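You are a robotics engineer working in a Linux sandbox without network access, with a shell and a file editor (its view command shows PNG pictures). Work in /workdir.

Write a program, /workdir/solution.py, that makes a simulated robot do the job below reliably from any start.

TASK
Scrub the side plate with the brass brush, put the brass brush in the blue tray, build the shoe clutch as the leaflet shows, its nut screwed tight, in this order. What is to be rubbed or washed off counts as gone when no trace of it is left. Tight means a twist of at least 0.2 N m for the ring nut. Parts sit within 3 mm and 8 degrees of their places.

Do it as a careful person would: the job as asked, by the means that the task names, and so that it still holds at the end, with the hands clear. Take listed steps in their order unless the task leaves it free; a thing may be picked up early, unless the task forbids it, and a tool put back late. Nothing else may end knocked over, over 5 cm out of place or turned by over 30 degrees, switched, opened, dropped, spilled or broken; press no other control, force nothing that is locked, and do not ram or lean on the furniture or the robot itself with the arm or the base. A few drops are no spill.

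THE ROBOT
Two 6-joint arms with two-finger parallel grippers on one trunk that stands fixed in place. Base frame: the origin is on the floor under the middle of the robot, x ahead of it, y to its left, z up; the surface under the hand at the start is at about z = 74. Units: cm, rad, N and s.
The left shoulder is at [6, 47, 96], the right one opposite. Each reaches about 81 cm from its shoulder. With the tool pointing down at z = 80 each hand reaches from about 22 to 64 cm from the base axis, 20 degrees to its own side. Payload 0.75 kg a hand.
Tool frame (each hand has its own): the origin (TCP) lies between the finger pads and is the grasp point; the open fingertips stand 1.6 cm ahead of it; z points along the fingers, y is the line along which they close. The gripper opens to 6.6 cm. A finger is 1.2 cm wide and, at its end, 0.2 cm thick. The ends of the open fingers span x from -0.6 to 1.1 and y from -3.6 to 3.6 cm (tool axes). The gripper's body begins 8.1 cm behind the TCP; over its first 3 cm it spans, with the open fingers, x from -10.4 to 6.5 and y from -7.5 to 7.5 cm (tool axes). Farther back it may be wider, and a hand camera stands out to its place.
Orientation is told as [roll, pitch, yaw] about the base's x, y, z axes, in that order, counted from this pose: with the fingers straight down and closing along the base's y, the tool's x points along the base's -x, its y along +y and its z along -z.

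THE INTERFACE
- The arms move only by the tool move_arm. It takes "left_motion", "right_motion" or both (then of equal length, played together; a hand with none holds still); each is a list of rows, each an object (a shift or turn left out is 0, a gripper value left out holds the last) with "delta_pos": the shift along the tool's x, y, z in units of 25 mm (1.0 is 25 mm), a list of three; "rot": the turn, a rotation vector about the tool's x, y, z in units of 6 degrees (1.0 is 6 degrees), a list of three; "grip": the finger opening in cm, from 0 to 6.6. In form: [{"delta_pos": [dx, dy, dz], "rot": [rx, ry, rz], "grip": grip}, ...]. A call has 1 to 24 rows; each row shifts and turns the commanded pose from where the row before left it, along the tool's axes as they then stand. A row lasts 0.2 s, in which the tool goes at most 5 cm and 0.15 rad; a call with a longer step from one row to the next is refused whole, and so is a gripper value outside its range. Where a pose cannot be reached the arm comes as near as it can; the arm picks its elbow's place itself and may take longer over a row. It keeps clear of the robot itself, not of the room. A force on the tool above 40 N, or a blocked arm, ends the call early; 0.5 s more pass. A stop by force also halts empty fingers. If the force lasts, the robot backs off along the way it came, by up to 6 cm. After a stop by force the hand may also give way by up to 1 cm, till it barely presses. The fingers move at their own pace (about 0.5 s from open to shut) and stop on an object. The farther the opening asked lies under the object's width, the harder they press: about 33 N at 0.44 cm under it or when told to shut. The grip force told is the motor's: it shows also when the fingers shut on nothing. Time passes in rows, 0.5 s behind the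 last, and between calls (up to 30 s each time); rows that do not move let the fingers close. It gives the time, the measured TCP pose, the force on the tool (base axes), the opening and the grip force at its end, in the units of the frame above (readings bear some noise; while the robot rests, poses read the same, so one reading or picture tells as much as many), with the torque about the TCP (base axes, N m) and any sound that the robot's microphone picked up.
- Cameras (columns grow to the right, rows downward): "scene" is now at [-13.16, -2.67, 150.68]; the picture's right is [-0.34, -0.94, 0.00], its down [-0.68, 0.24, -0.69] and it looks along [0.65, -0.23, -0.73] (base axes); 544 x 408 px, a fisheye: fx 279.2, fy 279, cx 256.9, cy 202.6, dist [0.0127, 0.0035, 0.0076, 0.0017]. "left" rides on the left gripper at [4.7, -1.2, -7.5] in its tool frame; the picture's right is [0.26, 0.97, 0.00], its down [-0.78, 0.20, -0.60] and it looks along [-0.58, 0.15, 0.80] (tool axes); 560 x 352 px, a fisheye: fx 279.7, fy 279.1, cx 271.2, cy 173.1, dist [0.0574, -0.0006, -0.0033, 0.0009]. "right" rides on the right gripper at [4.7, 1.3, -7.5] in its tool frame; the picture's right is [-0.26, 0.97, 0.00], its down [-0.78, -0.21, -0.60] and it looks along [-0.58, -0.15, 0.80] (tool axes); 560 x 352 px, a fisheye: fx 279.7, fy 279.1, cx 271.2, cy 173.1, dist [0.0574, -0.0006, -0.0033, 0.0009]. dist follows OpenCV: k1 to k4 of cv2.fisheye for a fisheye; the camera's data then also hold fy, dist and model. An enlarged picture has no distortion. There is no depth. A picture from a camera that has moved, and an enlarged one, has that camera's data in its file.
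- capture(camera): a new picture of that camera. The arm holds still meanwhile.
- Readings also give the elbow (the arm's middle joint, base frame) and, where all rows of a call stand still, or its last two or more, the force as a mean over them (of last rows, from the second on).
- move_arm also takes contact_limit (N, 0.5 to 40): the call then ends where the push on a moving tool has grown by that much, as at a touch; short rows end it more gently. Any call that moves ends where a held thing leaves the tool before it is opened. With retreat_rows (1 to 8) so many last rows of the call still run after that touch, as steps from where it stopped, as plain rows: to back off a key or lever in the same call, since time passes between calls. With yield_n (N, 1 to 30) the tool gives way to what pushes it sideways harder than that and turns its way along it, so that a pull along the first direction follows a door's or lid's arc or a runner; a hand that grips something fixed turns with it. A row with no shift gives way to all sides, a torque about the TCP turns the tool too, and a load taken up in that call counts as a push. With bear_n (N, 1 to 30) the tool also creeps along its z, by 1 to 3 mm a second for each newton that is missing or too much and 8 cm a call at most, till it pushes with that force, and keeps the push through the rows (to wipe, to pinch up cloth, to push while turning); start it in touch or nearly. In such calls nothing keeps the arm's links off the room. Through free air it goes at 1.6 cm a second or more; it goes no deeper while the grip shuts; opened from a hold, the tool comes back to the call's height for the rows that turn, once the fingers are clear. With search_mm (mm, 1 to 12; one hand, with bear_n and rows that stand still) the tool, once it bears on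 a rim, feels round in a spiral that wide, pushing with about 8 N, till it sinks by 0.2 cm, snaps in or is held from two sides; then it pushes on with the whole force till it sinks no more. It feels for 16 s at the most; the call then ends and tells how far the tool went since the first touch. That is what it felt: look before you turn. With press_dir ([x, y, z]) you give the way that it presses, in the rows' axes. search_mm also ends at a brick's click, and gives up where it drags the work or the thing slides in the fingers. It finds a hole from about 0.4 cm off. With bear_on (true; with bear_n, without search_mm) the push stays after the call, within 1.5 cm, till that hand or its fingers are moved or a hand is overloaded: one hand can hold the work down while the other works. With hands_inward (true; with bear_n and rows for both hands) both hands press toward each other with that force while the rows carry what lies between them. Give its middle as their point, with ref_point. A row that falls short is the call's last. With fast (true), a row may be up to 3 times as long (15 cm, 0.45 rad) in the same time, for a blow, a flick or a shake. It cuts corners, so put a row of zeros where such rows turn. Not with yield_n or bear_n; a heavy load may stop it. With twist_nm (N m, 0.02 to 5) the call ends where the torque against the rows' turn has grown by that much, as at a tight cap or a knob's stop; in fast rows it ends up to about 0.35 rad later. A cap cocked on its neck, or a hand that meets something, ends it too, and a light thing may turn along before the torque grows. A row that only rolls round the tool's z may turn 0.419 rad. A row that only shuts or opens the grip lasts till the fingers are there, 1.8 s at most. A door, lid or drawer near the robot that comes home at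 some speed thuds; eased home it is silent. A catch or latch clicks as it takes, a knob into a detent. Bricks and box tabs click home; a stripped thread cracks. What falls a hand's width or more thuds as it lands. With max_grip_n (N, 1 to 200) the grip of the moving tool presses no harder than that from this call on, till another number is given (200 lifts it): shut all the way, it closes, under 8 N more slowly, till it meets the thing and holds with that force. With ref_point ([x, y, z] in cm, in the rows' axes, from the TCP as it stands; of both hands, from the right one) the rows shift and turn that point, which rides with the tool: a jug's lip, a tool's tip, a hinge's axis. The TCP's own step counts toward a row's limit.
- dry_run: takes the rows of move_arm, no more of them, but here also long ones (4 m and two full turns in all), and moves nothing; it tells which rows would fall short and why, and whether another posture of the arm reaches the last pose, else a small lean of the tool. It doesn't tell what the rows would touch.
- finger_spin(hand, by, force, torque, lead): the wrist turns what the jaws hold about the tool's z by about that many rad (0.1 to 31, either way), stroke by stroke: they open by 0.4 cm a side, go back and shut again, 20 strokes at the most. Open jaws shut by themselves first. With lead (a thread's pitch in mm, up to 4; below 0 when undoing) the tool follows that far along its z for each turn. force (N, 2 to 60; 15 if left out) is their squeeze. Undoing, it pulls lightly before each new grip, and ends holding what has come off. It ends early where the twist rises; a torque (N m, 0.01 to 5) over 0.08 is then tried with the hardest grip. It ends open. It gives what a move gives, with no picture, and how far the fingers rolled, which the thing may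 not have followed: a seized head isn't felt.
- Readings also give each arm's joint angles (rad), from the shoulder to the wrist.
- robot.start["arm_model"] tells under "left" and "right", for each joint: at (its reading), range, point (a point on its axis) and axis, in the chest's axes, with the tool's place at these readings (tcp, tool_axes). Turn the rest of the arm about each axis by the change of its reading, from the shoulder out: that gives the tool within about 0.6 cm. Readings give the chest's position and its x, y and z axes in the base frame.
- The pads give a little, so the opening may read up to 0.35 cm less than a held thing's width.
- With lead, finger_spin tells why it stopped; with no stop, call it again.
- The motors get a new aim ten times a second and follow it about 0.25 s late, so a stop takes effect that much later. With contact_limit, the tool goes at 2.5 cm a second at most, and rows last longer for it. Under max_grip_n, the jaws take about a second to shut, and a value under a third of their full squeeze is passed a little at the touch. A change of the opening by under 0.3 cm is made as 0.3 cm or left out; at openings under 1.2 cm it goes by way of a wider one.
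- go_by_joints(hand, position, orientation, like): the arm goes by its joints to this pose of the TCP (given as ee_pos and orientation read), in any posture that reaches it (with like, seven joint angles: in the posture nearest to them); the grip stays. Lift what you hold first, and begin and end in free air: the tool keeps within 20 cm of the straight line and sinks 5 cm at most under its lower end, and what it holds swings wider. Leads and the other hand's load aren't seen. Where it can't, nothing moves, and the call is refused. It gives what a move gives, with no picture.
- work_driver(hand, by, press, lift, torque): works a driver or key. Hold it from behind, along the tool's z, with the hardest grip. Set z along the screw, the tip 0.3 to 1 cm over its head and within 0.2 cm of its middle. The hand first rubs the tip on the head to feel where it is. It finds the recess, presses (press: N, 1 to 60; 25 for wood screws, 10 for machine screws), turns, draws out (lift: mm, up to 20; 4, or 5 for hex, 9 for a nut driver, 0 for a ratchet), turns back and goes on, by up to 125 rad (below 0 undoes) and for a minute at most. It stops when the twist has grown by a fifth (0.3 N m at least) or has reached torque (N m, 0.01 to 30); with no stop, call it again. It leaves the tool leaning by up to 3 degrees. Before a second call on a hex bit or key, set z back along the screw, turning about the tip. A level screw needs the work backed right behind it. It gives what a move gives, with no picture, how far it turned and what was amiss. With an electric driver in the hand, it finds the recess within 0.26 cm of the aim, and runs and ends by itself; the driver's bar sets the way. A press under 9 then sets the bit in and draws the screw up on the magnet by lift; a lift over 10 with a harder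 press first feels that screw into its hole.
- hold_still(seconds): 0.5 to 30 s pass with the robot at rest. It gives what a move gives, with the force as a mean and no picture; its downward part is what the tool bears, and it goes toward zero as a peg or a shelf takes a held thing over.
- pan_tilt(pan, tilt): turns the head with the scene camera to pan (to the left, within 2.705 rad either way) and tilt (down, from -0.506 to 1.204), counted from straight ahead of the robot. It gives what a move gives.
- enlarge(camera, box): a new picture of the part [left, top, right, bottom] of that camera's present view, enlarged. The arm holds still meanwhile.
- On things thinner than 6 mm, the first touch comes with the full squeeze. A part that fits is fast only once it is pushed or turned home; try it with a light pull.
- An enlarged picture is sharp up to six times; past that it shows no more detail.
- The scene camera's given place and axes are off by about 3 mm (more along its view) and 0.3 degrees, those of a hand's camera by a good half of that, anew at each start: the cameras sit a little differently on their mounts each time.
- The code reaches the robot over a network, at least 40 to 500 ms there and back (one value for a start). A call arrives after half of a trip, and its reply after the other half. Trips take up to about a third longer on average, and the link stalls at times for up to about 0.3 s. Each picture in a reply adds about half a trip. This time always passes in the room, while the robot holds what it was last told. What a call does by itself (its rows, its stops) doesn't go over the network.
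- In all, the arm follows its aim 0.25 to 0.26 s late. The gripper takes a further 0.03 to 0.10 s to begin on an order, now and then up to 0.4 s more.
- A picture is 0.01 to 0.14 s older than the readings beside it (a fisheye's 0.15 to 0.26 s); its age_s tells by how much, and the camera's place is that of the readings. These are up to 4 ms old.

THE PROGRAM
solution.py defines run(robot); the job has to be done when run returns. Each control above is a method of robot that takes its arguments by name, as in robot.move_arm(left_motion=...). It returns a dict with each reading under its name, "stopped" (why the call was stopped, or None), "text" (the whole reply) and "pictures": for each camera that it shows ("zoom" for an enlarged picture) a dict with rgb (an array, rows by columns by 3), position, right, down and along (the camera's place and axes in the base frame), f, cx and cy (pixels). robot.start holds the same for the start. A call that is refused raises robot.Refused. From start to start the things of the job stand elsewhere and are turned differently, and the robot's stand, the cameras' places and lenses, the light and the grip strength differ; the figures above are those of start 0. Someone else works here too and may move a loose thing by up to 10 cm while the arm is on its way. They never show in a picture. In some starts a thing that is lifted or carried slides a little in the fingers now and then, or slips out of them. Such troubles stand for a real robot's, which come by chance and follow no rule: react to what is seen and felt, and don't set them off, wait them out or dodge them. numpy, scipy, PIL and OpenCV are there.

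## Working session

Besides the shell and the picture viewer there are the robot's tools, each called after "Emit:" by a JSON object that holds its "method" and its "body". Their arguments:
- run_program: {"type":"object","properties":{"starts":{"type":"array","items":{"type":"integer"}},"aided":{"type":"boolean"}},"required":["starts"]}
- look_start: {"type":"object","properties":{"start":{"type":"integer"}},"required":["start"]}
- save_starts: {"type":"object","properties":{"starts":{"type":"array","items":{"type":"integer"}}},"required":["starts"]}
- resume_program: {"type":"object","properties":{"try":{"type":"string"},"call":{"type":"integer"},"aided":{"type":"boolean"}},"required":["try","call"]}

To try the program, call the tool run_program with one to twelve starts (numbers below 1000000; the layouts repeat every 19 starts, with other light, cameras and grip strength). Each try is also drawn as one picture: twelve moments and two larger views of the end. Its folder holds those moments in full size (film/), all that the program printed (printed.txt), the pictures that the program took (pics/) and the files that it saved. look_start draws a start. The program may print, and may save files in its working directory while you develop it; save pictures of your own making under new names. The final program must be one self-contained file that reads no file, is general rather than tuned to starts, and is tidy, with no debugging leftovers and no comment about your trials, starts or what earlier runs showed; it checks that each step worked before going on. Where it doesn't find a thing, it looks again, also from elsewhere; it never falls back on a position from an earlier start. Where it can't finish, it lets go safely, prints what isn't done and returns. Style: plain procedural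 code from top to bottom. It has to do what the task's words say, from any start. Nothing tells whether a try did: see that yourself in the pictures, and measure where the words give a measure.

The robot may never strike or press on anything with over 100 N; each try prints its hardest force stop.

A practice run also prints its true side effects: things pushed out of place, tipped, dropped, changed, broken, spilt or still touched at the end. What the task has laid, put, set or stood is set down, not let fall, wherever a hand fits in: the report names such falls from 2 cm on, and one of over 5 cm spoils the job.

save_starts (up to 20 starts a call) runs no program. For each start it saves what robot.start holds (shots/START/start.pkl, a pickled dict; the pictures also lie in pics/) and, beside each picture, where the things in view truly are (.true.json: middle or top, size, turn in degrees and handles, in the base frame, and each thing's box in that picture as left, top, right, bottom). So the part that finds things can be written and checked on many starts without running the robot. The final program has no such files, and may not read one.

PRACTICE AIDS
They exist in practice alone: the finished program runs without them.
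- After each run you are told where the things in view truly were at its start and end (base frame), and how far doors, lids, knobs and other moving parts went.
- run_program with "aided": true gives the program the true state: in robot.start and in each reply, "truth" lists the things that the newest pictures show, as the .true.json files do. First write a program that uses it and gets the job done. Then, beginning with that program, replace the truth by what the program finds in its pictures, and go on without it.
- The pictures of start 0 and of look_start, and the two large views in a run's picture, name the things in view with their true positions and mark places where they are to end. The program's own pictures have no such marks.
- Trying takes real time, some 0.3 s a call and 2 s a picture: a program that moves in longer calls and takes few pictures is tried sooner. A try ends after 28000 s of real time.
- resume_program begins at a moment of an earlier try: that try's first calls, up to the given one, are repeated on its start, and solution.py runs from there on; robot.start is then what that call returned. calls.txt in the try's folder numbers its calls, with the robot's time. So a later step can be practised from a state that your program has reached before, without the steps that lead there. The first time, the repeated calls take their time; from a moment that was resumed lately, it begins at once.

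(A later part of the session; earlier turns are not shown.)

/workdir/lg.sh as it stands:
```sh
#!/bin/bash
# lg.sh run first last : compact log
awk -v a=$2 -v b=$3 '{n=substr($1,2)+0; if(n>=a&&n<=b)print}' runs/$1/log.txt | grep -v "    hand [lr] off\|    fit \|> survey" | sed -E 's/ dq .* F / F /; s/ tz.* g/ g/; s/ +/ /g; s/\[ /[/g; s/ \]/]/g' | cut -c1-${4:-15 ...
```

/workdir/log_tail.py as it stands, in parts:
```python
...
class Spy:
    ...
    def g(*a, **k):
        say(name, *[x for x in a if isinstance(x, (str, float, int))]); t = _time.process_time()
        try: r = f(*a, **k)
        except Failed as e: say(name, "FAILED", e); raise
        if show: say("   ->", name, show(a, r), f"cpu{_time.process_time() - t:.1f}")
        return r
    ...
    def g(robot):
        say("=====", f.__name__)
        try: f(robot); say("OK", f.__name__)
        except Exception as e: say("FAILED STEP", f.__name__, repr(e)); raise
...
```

```bash
cd /workdir && ./lg.sh 020_start143 372 400 230; sed -n 165,374p src/g_hands.py
```

```text
[372 544] move r 15 to [28. -44. 98.] by [-25.39 -43.22 10.92] err [0.16 0.4 0.72] F [9. 2. 2.] w5.31 e2.09 s-30 g0.1 
[372 544] survey
[375 544] ===== fit_next_part
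[375 544] find_on_holder nut
[376 544] fit_above
[376 544] -> fit_above None cpu0.1
[376 544] fit_nut
[376 544] plan_move nut 2.5
[376 544] plan_move nut 2.0 1
[376 544] -> plan_move right merit 0.39 p57>p44 to [41.95 6.39 76.59] yaw 100 goal True cpu3.3
[376 544] -> plan_move right merit 0.39 p57>p50f to [53.81 3.4 85.6] yaw -2 goal True cpu9.3
[376 544] take right nut
[376 544] reach_for right nut
[377 565] move r 15 to [54.62 -3.5 85.51] by [26.56 40.09 -13.13] err [-1.16 0.82 -1.43] F [-14. -8. 4.] w4.33 e0.63 s9 g0.2 
[377 565] check_lie right nut
[378 565] NUT z6.97 []
[381 570] ! move_arm None right hand out of reach, approached as far as the arm can: row 4 (row 4: joint 2 at its end (1 is at the shoulder); short by 0.4 cm and 0.035 rad)
[381 570] move r 5 to [54.54 0.06 84.83] by [1.77 2.33 0.9] err [-0.79 -1.04 0.63] F [-33. -19. 8.] w4.33 e0.27 s11 g0.1 STOP
[381 570] reach_for FAILED the right arm did not get through: out of reach
[381 570] take FAILED the right arm did not get through: out of reach
[381 570] fit_nut FAILED the right arm did not get through: out of reach
[381 570] FAILED STEP fit_next_part Failed('the right arm did not get through: out of reach')
[381 570] free_hand left
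[381 570] free_hand right
[381 570] let_go right 0.8
[382 571] ! move_arm stopped in row 1 (right hand): the force on the tool passed its limit at 40 N (the readings are from after the stop); the commanded pose is now the measured one 
[383 573] move r 3 to [54.48 -3.61 88.64] by [0.66 -2.6 2.75] err [0.21 -0.29 0.22] F [27. 15. -4.] w5.12 e0.42 s10 g0.1 
[384 577] move r 15 to [28. -44. 98.] by [-26.69 -40.11 9.14] err [-0.57 -0.05 -0.04] F [8. 0. 2.] w5.12 e2.08 s-31 g0.0 
[384 577] survey
[387 577] find_on_holder nut
[387 577] fit_above
[387 577] -> fit_above None cpu0.1
[387 577] ===== fit_next_part
[387 577] find_on_holder nut
[388 577] fit_above
[388 577] -> fit_above None cpu0.1
[388 577] fit_nut
[388 577] plan_move nut 2.5
[388 577] -> plan_move left merit 1.32 p53f>p40 to [53.81 3.4 84.4] yaw 28 goal True cpu5.0
[388 577] take left nut
[388 577] reach_for left nut
[389 594] move l 19 to [54. 9.65 85.66] by [26.16 -34.6 -12.49] err [-0.99 -0.77 -1.21] F [3. -1. 4.] w4.30 e1.03 s4 g0.2 
[389 594] check_lie left nut
[390 594] NUT z7.36 []
[392 594] reach_for FAILED the nut is not where it was seen
[392 594] take FAILED the nut is not where it was seen
[392 594] fit_nut FAILED the nut is not where it was seen
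[392 594] FAILED STEP fit_next_part Failed('the nut is not where it was seen')
[392 594] free_hand left
[392 594] let_go left 0.8
[394 601] move l 3 to [52.79 11.84 86.07] by [0.19 2.67 2.76] err [0.02 0.08 0.17] F [16. -8. -7.] w5.10 e1.08 s3 g0.1 
[394 601] free_hand right
[395 606] move l 19 to [28. 44. 98.] by [-24.81 32.08 11.76] err [-0.03 0.22 0.19] F [9. -2. 1.] w5.10 e2.01 s-30 g0.1 
[395 606] survey
[398 606] find_on_holder nut
[398 606] fit_above
[398 606] -> fit_above None cpu0.1
[398 606] ===== fit_next_part
[398 606] find_on_holder nut
[399 606] fit_above
[399 606] -> fit_above None cpu0.1
[399 606] look_from_hand left
[400 620] move l 11 to [41. 11.5 95.92] by [12.94 -32.75 -2.47] err [-0.31 -0.27 -0.78] F [-11. 11. -3.] w6.59 e1.06 s-3 g0.1 
            correct_hand(hand, raised_by(tool_pose(hand), -too_high))
        return pose_of(name) @ grasp["pose"]

    arm["tried"].append(pose_of(name) @ grasp["pose"])
    travel(robot, hand, backed_off(pose_of(name) @ grasp["pose"], STAND_OFF), opening_for(grasp["width"]))
    if not hand_with(name) and (thing is SHOE or thing is NUT and is_by_holder(*world[name])):
        check_lie(robot, hand, name)
    go(robot, hand, backed_off(look(2.5), 2.2))
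    tool = look(0.7)
    for _ in range(3):
        follow(robot, hand, straight(tool_pose(hand), tool))
        tool = look(0.5)
        beside, above = norm((tool_pose(hand) - tool)[:2, 3]), (tool_pose(hand) - tool)[2, 3]
        if beside < 0.3 and -0.25 < above < (0.05 if thing is PLATE else 0.1):
            break
    if np.hypot(beside, above) > 0.9 or thing is PLATE and above > 0.35:
        raise Failed(f"the fingers do not get around the {name}")
    return tool


def close_on(robot, hand, name, grasp):
    """Bring the fingers around a thing and shut them on it."""
    arm, tool = arms[hand], reach_for(robot, hand, name, grasp)
    in_hand, expected = inverse(tool_pose(hand)) @ pose_of(name), inverse(grasp["pose"])
    slide = (in_hand - expected)[:3, 3] * [1, 0, 1]
    if grasp["dip"]:
        follow(robot, hand, straight(tool_pose(hand), shifted(tool, -grasp["dip"] * pose_of(name)[:3, 2]), 0.3))
    set_grip(robot, hand, 0)
    if not -0.7 < arm["width"] - grasp["width"] < 0.4:
        raise Failed(f"the fingers shut to {arm['width']:.1f} cm on the {name}")
    arm.update(holds=name, taken_at=tool, in_hand=shifted(inverse(grasp["held"]), slide))


def is_on_shaft(name):
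    beside, above = norm((middle_of(name) - middle_of("holder"))[:2]), (pose_of(name) - pose_of("holder"))[2, 3]
    return beside < 1.0 and above < SHAFT_TOP + 0.3


def drag_nearer(robot, hand):
    """Slide the drum along what it stands on, past the other things, till the shoulder can raise it."""
    start, tool, points = pose_of("drum")[:3, 3], tool_pose(hand), hand_points(hand)
    things, heading, ways = things_near(O, np.inf, but=["drum"]), bearing(hand, start), []
    for distance, angle in itertools.product(range(2, 17, 2), range(-75, 76, 15)):
        spot = start - polar(distance, np.degrees(heading) + angle)
        end = shifted(turned_about(tool, start, (bearing(hand, spot) - heading) * UP), spot - start)
        x, y, z = apply(inverse(pose_of("board")), spot)
        if (x > -17 if z < -0.6 else abs(x) < 13 and abs(y) < 23) and joint_room(hand, end) > 0:
            path = straight(tool, end)
            gap = gap_to(things, placed(np.array(path), points) + 0.9 * UP).min()
            ways.append((3 * min(gap, 0.8) - 0.3 * max(strain(hand, end) + 2, 0) - 0.02 * distance, path))
    if ways:
        follow(robot, hand, max(ways, key=lambda way: way[0])[1])
    if strain(hand, tool_pose(hand)) > 3:
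        raise Failed(f"the drum stands too far out for the {hand} arm to raise it")


def lift_clear(robot, hand):
    """Lift the load straight up; by the holder, till it and the fingertips are off the pins or the shaft."""
    if arms[hand]["holds"] == "drum" and not bears_drum(hand) and strain(hand, tool_pose(hand)) > 0:
        drag_nearer(robot, hand)
    thing, pose = world[arms[hand]["holds"]]
    rise, tool = 4.0 if thing is DRUM else 2.5, tool_pose(hand)
    by_holder = thing is not BRUSH and is_by_holder(thing, pose)
    if by_holder:
        top = pose_of("holder")[2, 3] + (PIN_TOP if thing is SHOE else SHAFT_TOP)
        rise = max(1.0, top + rise / 2 - min(apply(pose, thing["skin"])[:, 2].min(), apply(tool, TIP)[2] - 0.6))
    move(robot, hand, [raised_by(tool, height) for height in (0.2, 0.5, *np.linspace(0.9, rise, int(rise / 0.8) + 1))])
    for _ in range(2):
        if by_holder and (tool_pose(hand) - tool)[2, 3] < rise - 0.6:
            go(robot, hand, raised_by(tool, rise))


def take(robot, hand, name, grasp):
    """Grasp a thing and lift it; the drum is too heavy to be drawn off the shaft again."""
    park(robot, other(hand))
    close_on(robot, hand, name, grasp)
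    if not (name == "drum" and is_on_shaft(name)):
        lift_clear(robot, hand)
        look_at_load(robot, hand)


def let_go(robot, hand, play=1.4):
    """Open the fingers by so much and draw them back."""
    arm = arms[hand]
    arm["holds"] = None
    set_grip(robot, hand, arm["width"] + play)
    away = [raised_by(backed_off(tool_pose(hand), back), 0.5) for back in (3.5, 2.0, 0.5)]
    follow(robot, hand, straight(tool_pose(hand), next((pose for pose in away if joint_room(hand, pose) > -0.1), away[-1])))


def put_down(robot, hand, pose):
    """Set the load down in a pose, aiming lower till the soft arm shows that it rests."""
    arm = arms[hand]
    travel(robot, hand, raised_by(pose, 2.5) @ inverse(arm["in_hand"]))
    with contextlib.suppress(Failed):
        look_at_load(robot, hand)
    go(robot, hand, raised_by(pose, 1.2) @ inverse(arm["in_hand"]))
    for depth in (0.5, 1.1):
        aim = raised_by(pose, -depth) @ inverse(arm["in_hand"])
        if not follow(robot, hand, straight(tool_pose(hand), aim, 0.5)) or (tool_pose(hand) - aim)[2, 3] > 0.25:
            break
    check_load(hand)
    world[arm["holds"]] = (world[arm["holds"]][0], pose)
    let_go(robot, hand)


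def set_aside(robot, hand):
    """Put the load upright on a free spot, or else back where it was taken."""
    arm, name = arms[hand], arms[hand]["holds"]
    spots, grasp = free_spots(name), grasp_table([[(inverse(arm["in_hand"]), arm["width"], 0.0)]])
    way = 0.01 * norm(spots[:, :3, 3] - (pose_of(name)[:3, 3] + apply(pose_of("board"), [-8, 0, 0])) / 2, axis=1)
    if bears_drum(hand) and strain(hand, tool_pose(hand)) > 0:
        shoulder = joints_for(hand, as_read(hand, raised_by(spots, 2.5) @ grasp["pose"][0]))[:, 1]
        way += 10 * np.maximum(joints_for(hand, arm["read"])[1] - shoulder, 0)
    best = np.argsort(way - reach_ease(hand, name, spots @ grasp["pose"][0], 3.0))[:60]
    merit, spot = max((grasp_ease(hand, name, spots[s], grasp)[0] - way[s], s) for s in best)
    back = brought_to_rest(world[name][0], arm["taken_at"] @ arm["in_hand"], -UP, things_near(O, np.inf, but=[name]))
    put_down(robot, hand, spots[spot] if merit > -0.5 else back)


def free_hand(robot, hand):
    """After a trouble, set down what a hand still holds, or else open it and draw it back."""
    arm = arms[hand]
    for _ in range(3):
        stands = arm["holds"] == "drum" and (is_on_shaft("drum") or (tool_pose(hand) - arm["taken_at"])[2, 3] < 0.8 and not bears_drum(hand))
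        if arm["holds"] and not has_lost_load(hand) and not stands:
            with contextlib.suppress(Failed):
                lift_clear(robot, hand)
                return set_aside(robot, hand)
    if arm["holds"] or not is_parked(hand):
        let_go(robot, hand, 0.8)


def hand_over(robot, name, giver, give, pose, take_grasp):
    """Pass a thing from hand to hand in the air. Gives the hand that has it."""
    take(robot, giver, name, give)
    travel(robot, giver, load_to(giver, pose))
    look_at_load(robot, giver)
    taker = other(giver)
    own_error = {key: arms[taker][key] for key in ("offset", "twist")}
    close_on(robot, taker, name, take_grasp)
    let_go(robot, giver)
    park(robot, giver)
    arms[taker].update(own_error)
    look_at_load(robot, taker)
    return taker


def aim_camera(robot, hand, point, pitch, distance):
    """Bring an empty hand to where its camera looks at a point from that far."""
    tool = frame(axes=tool_axes(bearing(hand, point), pitch))
    camera = tool @ arms[hand]["mount"]
    tool = shifted(tool, point - distance * camera[:3, 2] - camera[:3, 3])
    travel(robot, hand, raised(hand, tool, max(90, tool[2, 3] + 0.1)), OPEN)


def look_from_hand(robot, hand, point):
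    """Look over the bench from above with a hand's camera, for what the head cannot see."""
    park(robot, other(hand))
    aim_camera(robot, hand, point, rad(5), 36)
    view = (lambda place, radius: hand_picture(robot, hand, place, radius)), []
    overview = view[0](point, 40)
    with contextlib.suppress(Failed):
        correct_hand(hand, pose_of("holder") @ inverse(see_thing(overview, hand, "holder", 3.5)) @ tool_pose(hand))
        overview = seen_from(overview, tool_pose(hand) @ arms[hand]["mount"])
    return view, overview


def search_for(robot, name):
    """If the survey has missed a thing, look again: on the holder, where it was last, and from the hands."""
    if not missing([name]):
        return
    view = head_view(robot)
    find_on_holder(view, name)
    centres = [middle_of("holder") + UP] + ([apply(last_seen[name], LOOSE[name]["middle"])] if name in last_seen else [])
    for centre in centres:
        if missing([name]) and name != "brush":
            centre[2] = BOARD_Z + (1 if norm((centre - middle_of("holder"))[:2]) > 5 else 6.7 if "drum" in built else 5)
            find_at(view, [name], [centre] + [centre + polar(3.5, a) for a in range(0, 360, 60)])
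    for (x, y), hand in itertools.product(((9, 0), (9, 20), (-8, 12)), HANDS):
        if missing([name]):
            side = np.sign(SHOULDERS[hand][1])
            find_loose(*look_from_hand(robot, hand, apply(pose_of("board"), [x, side * y, 1])))
    if missing([name]):
        last_seen.pop(name, None)
        raise Failed(f"the {name} is nowhere to be seen")


def fetch(robot, name, goals, grasps, rise, hands=HANDS):
    """Get a thing into a hand that can bring it to one of the goals. Gives that hand and goal."""
    for _ in range(4):
        merit, hand, grasp, pose, is_goal = plan_move(name, goals, grasps, rise, hands)
        if merit < -0.1 and world[name][0]["name"] in GRASPS_FOR_PASSING:
            other_merit, moves, goal = plan_hand_over(name, goals, grasps, rise, hands)
            if other_merit > max(merit, -0.7):
                hand = hand_over(robot, name, *moves)
                if goal is not None:
                    return hand, goal
                set_aside(robot, hand)
                continue
        if merit < -1:
            raise Failed(f"no hand can take the {name} where it is to go")
        take(robot, hand, name, grasp)
        if is_goal:
            arms[hand]["tried"].append(pose @ grasp["pose"])
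            return hand, pose
        put_down(robot, hand, pose)
    raise Failed(f"the {name} was set down and taken again to no avail")
```

```bash
cd /workdir && python3 - <<'EOF'
import re,glob,numpy as np
for f in sorted(glob.glob('runs/01[6-9]_*/log.txt')+glob.glob('runs/020_*/log.txt')):
    T=open(f).read(); L=T.split('\n')
    idx=[i for i,l in enumerate(L) if '===== screw_nut' in l]
    if not idx: continue
    bs='';z=None;free=[];seat=[];g=[];yaws=[];w=[]
    for l in L[idx[0]:]:
        m=re.search(r"-> best_stroke (\w+ p\d+f?)",l)
        if m: bs=m[1]
        m=re.search(r"NUT z([\d.]+)",l)
        if m: z=float(m[1])
        m=re.search(r"NUT z([\d.]+) \[\('ring nut', \[(.*?)\], ([-\d.]+), \d+\)(?:, \('drive.*?\], ([-\d.]+))?",l)
        if m and z<8.26: yaws.append(float(m[3]))
        m=re.search(r"err \[(.*?)\].* w([\d.]+) .* tz([-\d.]+) g([\d.]+)( STOP)?",l)
        if m and float(m[4])>15 and z:
            (seat if z<8.215 else free).append(float(m[3]))
            if float(m[2])>2: g.append(float(m[4])); w.append(float(m[2]))
    r=re.findall(r"-> turn_nut_down ([\d.]+)",T)
    print(f[5:-8],bs,f"g{np.median(g):.1f} w{np.median(w):.2f} free {np.median(free):.2f} seatmax {max(seat,default=0):.2f} med {np.median(seat) if seat else 0:.2f}", [round(float(x),2) for x in r], [y for i,y in enumerate(yaws) if i==0 or y!=yaws[i-1]])
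EOF
grep -a -o "survey {.*" runs/020_start134/log.txt | grep -a -o "'holder': ([^)]*)" | uniq
```

```text
016_start57 left p40 g32.9 w2.67 free 0.15 seatmax 0.38 med 0.34 [0.2] [-53.0, -54.0, -55.0, -56.0]
016_start60 left p40 g26.9 w2.69 free 0.22 seatmax 0.59 med 0.49 [0.27] [-143.0, 176.0, 175.0]
016_start63 right p45 g26.0 w2.68 free 0.16 seatmax 0.46 med 0.41 [0.23] [-119.0, -168.0]
016_start64 right p40 g33.0 w2.68 free 0.21 seatmax 0.46 med 0.42 [0.2] [-164.0, 176.0, 175.0, 174.0]
016_start65 left p40 g23.0 w2.70 free 0.12 seatmax 0.40 med 0.31 [0.18] [161.0, 130.0, 129.0]
016_start67 left p45 g33.0 w2.68 free 0.24 seatmax 0.46 med 0.45 [0.22] [-23.0, -53.0, -54.0, -55.0]
016_start69 left p40 g26.9 w2.70 free 0.14 seatmax 0.50 med 0.49 [0.33] [60.0, -34.0, -35.0]
016_start70 left p40 g30.0 w2.68 free 0.13 seatmax 0.42 med 0.38 [0.26] [171.0, 145.0, 144.0]
016_start72 left p40 g32.9 w2.66 free 0.12 seatmax 0.44 med 0.37 [0.24] [144.0, 51.0, 33.0, 32.0]
016_start74 right p45 g27.9 w2.70 free 0.15 seatmax 0.44 med 0.33 [0.19] [-114.0, -176.0, -177.0, -178.0]
017_start77 right p40 g32.9 w2.68 free 0.18 seatmax 0.40 med 0.37 [0.23] [146.0, 93.0, 92.0, 91.0]
017_start78 left p40 g29.1 w2.67 free 0.14 seatmax 0.47 med 0.42 [0.28] [39.0, -8.0, -9.0]
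017_start81 right p40 g25.0 w2.66 free 0.12 seatmax 0.02 med -0.17 [0.06] [2.0, -89.0, -96.0, -97.0, -98.0, -99.0, -100.0, -101.0, -102.0, -103.0, -104.0, -105.0, -106.0, -108.0, -109.0, -110.0, -112.0, -113.0, -114.0]
017_start82 right p45 g31.9 w2.69 free 0.15 seatmax 0.41 med 0.39 [0.25] [125.0, 79.0, 78.0, 77.0]
017_start83 right p40 g32.0 w2.69 free 0.21 seatmax 0.61 med 0.49 [0.29] [-131.0, -166.0, -167.0]
017_start87 right p40 g32.0 w2.68 free 0.13 seatmax 0.42 med 0.37 [0.27] [171.0, 127.0, 126.0, 125.0]
017_start90 right p40 g32.9 w2.69 free 0.18 seatmax 0.50 med 0.47 [0.3] [53.0, 34.0, 33.0]
017_start93 right p45 g33.0 w2.68 free 0.18 seatmax 0.51 med 0.42 [0.28] [173.0, 116.0, 115.0, 114.0, 113.0]
017_start94 left p45 g21.0 w2.69 free 0.12 seatmax 0.32 med 0.27 [0.19] [64.0, 3.0, 2.0, 1.0]
018_start101 right p45 g32.9 w2.66 free 0.15 seatmax 0.46 med 0.42 [0.28] [166.0, 131.0, 130.0]
018_start103 left p40 g21.9 w2.70 free 0.10 seatmax 0.38 med 0.30 [0.24] [16.0, -79.0, -80.0]
018_start104 right p40 g33.0 w2.68 free 0.10 seatmax 0.39 med 0.35 [0.29] [33.0, -48.0, -49.0, -50.0]
018_start105 left p45 g32.9 w2.68 free 0.23 seatmax 0.47 med 0.42 [0.24] [8.0, -57.0, -58.0, -59.0]
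018_start107 left p40 g33.0 w2.69 free 0.15 seatmax 0.50 med 0.40 [0.26] [171.0, 123.0]
018_start108 left p40 g33.0 w2.67 free 0.12 seatmax 0.45 med 0.42 [0.33] [162.0, 135.0, 134.0]
018_start110 left p40 g32.9 w2.70 free 0.19 seatmax 0.40 med 0.36 [0.21] [22.0, 20.0, 19.0, 18.0]
018_start111 left p45 g32.9 w2.68 free 0.21 seatmax 0.49 med 0.42 [0.26] [-111.0, -148.0, -149.0, -150.0]
018_start112 right p45 g29.8 w2.69 free 0.11 seatmax 0.44 med 0.41 [0.31] [-150.0, 142.0, 139.0, 137.0]
018_start95 left p40 g23.0 w2.70 free 0.15 seatmax 0.47 med 0.38 [0.27] [11.0, -49.0, -51.0, -52.0]
018_start98 left p40 g33.0 w2.68 free 0.22 seatmax 0.46 med 0.45 [0.24] [-137.0, -176.0, -177.0]
019_start113 left p45 g33.2 w2.68 free 0.15 seatmax 0.57 med 0.50 [0.36] [86.0, 29.0, 28.0]
019_start115 right p40 g22.1 w2.70 free 0.18 seatmax 0.46 med 0.37 [0.23] [155.0, 104.0, 103.0]
019_start116 left p40 g19.8 w2.69 free 0.14 seatmax 0.34 med 0.30 [0.2] [82.0, 5.0, 4.0, 3.0]
019_start118 left p40 g32.8 w2.66 free 0.23 seatmax 0.51 med 0.43 [0.26] [85.0, 84.0, 83.0]
019_start119 right p33 g24.0 w2.70 free 0.13 seatmax 0.30 med 0.24 [0.14] [-95.0, -144.0, -145.0, -146.0, -147.0]
019_start121 right p40 g26.9 w2.69 free 0.23 seatmax 0.43 med 0.41 [0.19] [-96.0, -129.0, -130.0, -131.0]
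019_start123 right p40 g26.9 w2.70 free 0.14 seatmax 0.46 med 0.32 [0.31] [-145.0, 164.0, 163.0, 162.0]
019_start125 right p40 g33.0 w2.66 free 0.15 seatmax 0.37 med 0.34 [0.21] [-107.0, -179.0, 179.0, 178.0]
019_start129 left p40 g21.9 w2.69 free 0.14 seatmax 0.45 med 0.37 [0.26] [42.0, 27.0, 26.0]
019_start131 right p45 g26.0 w2.67 free 0.13 seatmax 0.45 med 0.40 [0.31] [-134.0, 149.0, 139.0, 138.0]
020_start133 left p40 g32.0 w2.68 free 0.21 seatmax 0.56 med 0.55 [0.34] []
020_start134 right p40 g26.0 w2.61 free 0.15 seatmax 0.27 med 0.20 [0.3] []
020_start135 left p45 g33.0 w2.69 free 0.17 seatmax 0.56 med 0.51 [0.34] []
020_start136 left p40 g28.1 w2.69 free 0.23 seatmax 0.52 med 0.52 [0.3] []
020_start137 left p40 g33.0 w2.66 free 0.19 seatmax 0.53 med 0.48 [0.33] []
020_start138 right p40 g23.8 w2.71 free 0.14 seatmax 0.40 med 0.36 [0.26] []
020_start139 right p45 g32.8 w2.69 free 0.14 seatmax 0.44 med 0.39 [0.29] []
020_start140 right p40 g31.8 w2.69 free 0.22 seatmax 0.49 med 0.37 [0.27] []
020_start141 left p40 g32.9 w2.69 free 0.12 seatmax 0.43 med 0.40 [0.3] []
020_start142 right p40 g22.9 w2.70 free 0.15 seatmax 0.43 med 0.35 [0.26] []
020_start143 left p45 g33.0 w2.69 free 0.21 seatmax 0.46 med 0.36 [0.23] []
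020_start144 right p40 g22.1 w2.70 free 0.13 seatmax 0.28 med 0.22 [0.15] []
'holder': ([52.6, -2.3, 79.2], 0)
'holder': ([52.6, -2.2, 79.2], 0)
'holder': ([52.8, -2.5, 79.2], 0)
'holder': ([52.9, -2.4, 79.2], 0)
'holder': ([53.0, -2.4, 79.2], 0)
'holder': ([51.1, -4.1, 79.2], 0)
```

```bash
cd /workdir && ls *.py && python3 - <<'EOF'
import re,glob,numpy as np
for f in sorted(glob.glob('runs/01[4-9]_*/log.txt')):
    T=open(f).read(); L=T.split('\n')
    idx=[i for i,l in enumerate(L) if '===== screw_nut' in l]
    if not idx: continue
    ys=[];g=[];hy=[]
    for l in L[idx[0]:]:
        m=re.search(r"NUT z([\d.]+) \[\('ring nut', \[(.*?)\], ([-\d.]+), \d+\)(?:, \('drive.*?\], ([-\d.]+))?",l)
        if m: ys.append(float(m[3])); hy.append(float(m[4]) if m[4] else np.nan)
        m=re.search(r"err \[(.*?)\].* w([\d.]+) .* tz([-\d.]+) g([\d.]+)( STOP)?",l)
        if m and float(m[4])>15 and float(m[2])>2: g.append(float(m[4]))
    if not ys: continue
    d=(np.diff(ys)+30)%360-30; d=np.where(d>200,d-360,d)
    r=re.findall(r"-> turn_nut_down ([\d.]+)",T)
    print(f[5:-8],f"g{np.median(g):.0f}",'total',d.sum(),'first',ys[0],'last',ys[-1],'holder',hy[0],hy[-1],[round(float(x),2) for x in r])
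EOF
```

```text
build.py
dev.py
e1.py
e2.py
e3.py
e4.py
ed.py
exp1.py
exp2.py
exp3.py
exp4.py
exp5.py
exp6.py
explore1.py
explore2.py
explore3.py
explore4.py
fake.py
g_brush.py
g_finger.py
g_holder.py
g_rest.py
geo.py
lib0.py
log_tail.py
mkstate.py
mont.py
show.py
sol_014.py
sol_016.py
solution.py
state.py
t.py
t2.py
t_99.py
t_b9.py
t_bchain.py
t_blk.py
t_drift.py
t_drum.py
t_first.py
t_hov.py
t_inhand.py
t_l9.py
t_load.py
t_mir.py
t_multi.py
t_n1.py
t_n2.py
t_n3.py
t_n4.py
t_n5.py
t_n6.py
t_n7.py
t_n8.py
t_nut.py
t_nut2.py
t_p1.py
t_p2.py
t_p3.py
t_p4.py
t_plan.py
t_plan2.py
t_q.py
t_r1.py
t_resurvey.py
t_rub.py
t_rust.py
t_s2.py
t_s3.py
t_sect.py
t_see.py
t_see2.py
t_sh.py
t_sh2.py
t_sink.py
t_slip.py
t_speck.py
t_state.py
t_survey.py
t_take.py
t_top.py
t_tr.py
t_tray.py
t_trunk.py
t_tw.py
tail_sab.py
which.py
014_start38 g28 total -2171.0 first -56.0 last -67.0 holder -90.0 -90.0 [0.32]
014_start39 g33 total -2196.0 first 43.0 last 7.0 holder -90.0 -90.0 [0.29]
014_start40 g25 total -2170.0 first 5.0 last -5.0 holder -90.0 -90.0 [0.19]
014_start43 g33 total -2172.0 first -135.0 last -147.0 holder -90.0 -90.0 [0.3]
014_start49 g33 total -2172.0 first 90.0 last 78.0 holder -90.0 -90.0 [0.3]
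014_start52 g32 total -2187.0 first -122.0 last -149.0 holder -89.0 -89.0 [0.25]
014_start53 g33 total -2185.0 first 49.0 last 24.0 holder -94.0 -94.0 [0.27]
014_start56 g26 total -2171.0 first 36.0 last 25.0 holder -90.0 -90.0 [0.29]
016_start57 g33 total -2170.0 first -46.0 last -56.0 holder -90.0 -90.0 [0.2]
016_start60 g27 total -2170.0 first -175.0 last 175.0 holder -90.0 -90.0 [0.27]
016_start63 g26 total -2170.0 first -158.0 last -168.0 holder -89.0 -89.0 [0.23]
016_start64 g33 total -2171.0 first -175.0 last 174.0 holder -90.0 -90.0 [0.2]
016_start65 g23 total -2170.0 first 139.0 last 129.0 holder -90.0 -90.0 [0.18]
016_start67 g33 total -2171.0 first -44.0 last -55.0 holder -90.0 -90.0 [0.22]
016_start69 g27 total -2170.0 first -25.0 last -35.0 holder -90.0 -90.0 [0.33]
016_start70 g30 total -2186.0 first 170.0 last 144.0 holder -90.0 -90.0 [0.26]
016_start72 g33 total -2169.0 first 41.0 last 32.0 holder -88.0 -88.0 [0.24]
016_start74 g28 total -2171.0 first -167.0 last -178.0 holder -90.0 -90.0 [0.19]
017_start77 g33 total -2186.0 first 117.0 last 91.0 holder -90.0 -90.0 [0.23]
017_start78 g29 total -2169.0 first 0.0 last -9.0 holder -90.0 -90.0 [0.28]
017_start81 g25 total -2187.0 first -87.0 last -114.0 holder -90.0 -105.0 [0.06]
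017_start82 g32 total -2233.0 first 150.0 last 77.0 holder -90.0 -90.0 [0.25]
017_start83 g32 total -2172.0 first -155.0 last -167.0 holder -90.0 -90.0 [0.29]
017_start87 g32 total -2171.0 first 136.0 last 125.0 holder -90.0 -90.0 [0.27]
017_start90 g33 total -2184.0 first 57.0 last 33.0 holder -90.0 -90.0 [0.3]
017_start93 g33 total -2171.0 first 124.0 last 113.0 holder -90.0 -90.0 [0.28]
017_start94 g21 total -2169.0 first 10.0 last 1.0 holder -90.0 -90.0 [0.19]
018_start101 g33 total -2230.0 first -160.0 last 130.0 holder -90.0 -90.0 [0.28]
018_start103 g22 total -2168.0 first -72.0 last -80.0 holder -90.0 -90.0 [0.24]
018_start104 g33 total -2222.0 first 12.0 last -50.0 holder -90.0 -90.0 [0.29]
018_start105 g33 total -2173.0 first -46.0 last -59.0 holder -90.0 -90.0 [0.24]
018_start107 g33 total -2171.0 first 134.0 last 123.0 holder -91.0 -90.0 [0.26]
018_start108 g33 total -2172.0 first 146.0 last 134.0 holder -90.0 -90.0 [0.33]
018_start110 g33 total -2171.0 first 29.0 last 18.0 holder -90.0 -90.0 [0.21]
018_start111 g33 total -2173.0 first -137.0 last -150.0 holder -90.0 -90.0 [0.26]
018_start112 g30 total -2171.0 first 148.0 last 137.0 holder -90.0 -90.0 [0.31]
018_start95 g23 total -2170.0 first -42.0 last -52.0 holder -90.0 -90.0 [0.27]
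018_start98 g33 total -2170.0 first -167.0 last -177.0 holder -90.0 -90.0 [0.24]
019_start113 g33 total -2170.0 first 38.0 last 28.0 holder -90.0 -90.0 [0.36]
019_start115 g22 total -2169.0 first 112.0 last 103.0 holder -91.0 -92.0 [0.23]
019_start116 g20 total -2169.0 first 12.0 last 3.0 holder -90.0 -90.0 [0.2]
019_start118 g33 total -2170.0 first 93.0 last 83.0 holder -90.0 -90.0 [0.26]
019_start119 g24 total -2170.0 first -137.0 last -147.0 holder -91.0 -91.0 [0.14]
019_start121 g27 total -2186.0 first -105.0 last -131.0 holder -90.0 -90.0 [0.19]
019_start123 g27 total -2173.0 first 175.0 last 162.0 holder -90.0 -90.0 [0.31]
019_start125 g33 total -2229.0 first -113.0 last 178.0 holder -90.0 -90.0 [0.21]
019_start129 g22 total -2169.0 first 35.0 last 26.0 holder -90.0 -90.0 [0.26]
019_start131 g26 total -2171.0 first 149.0 last 138.0 holder -90.0 -90.0 [0.31]
```

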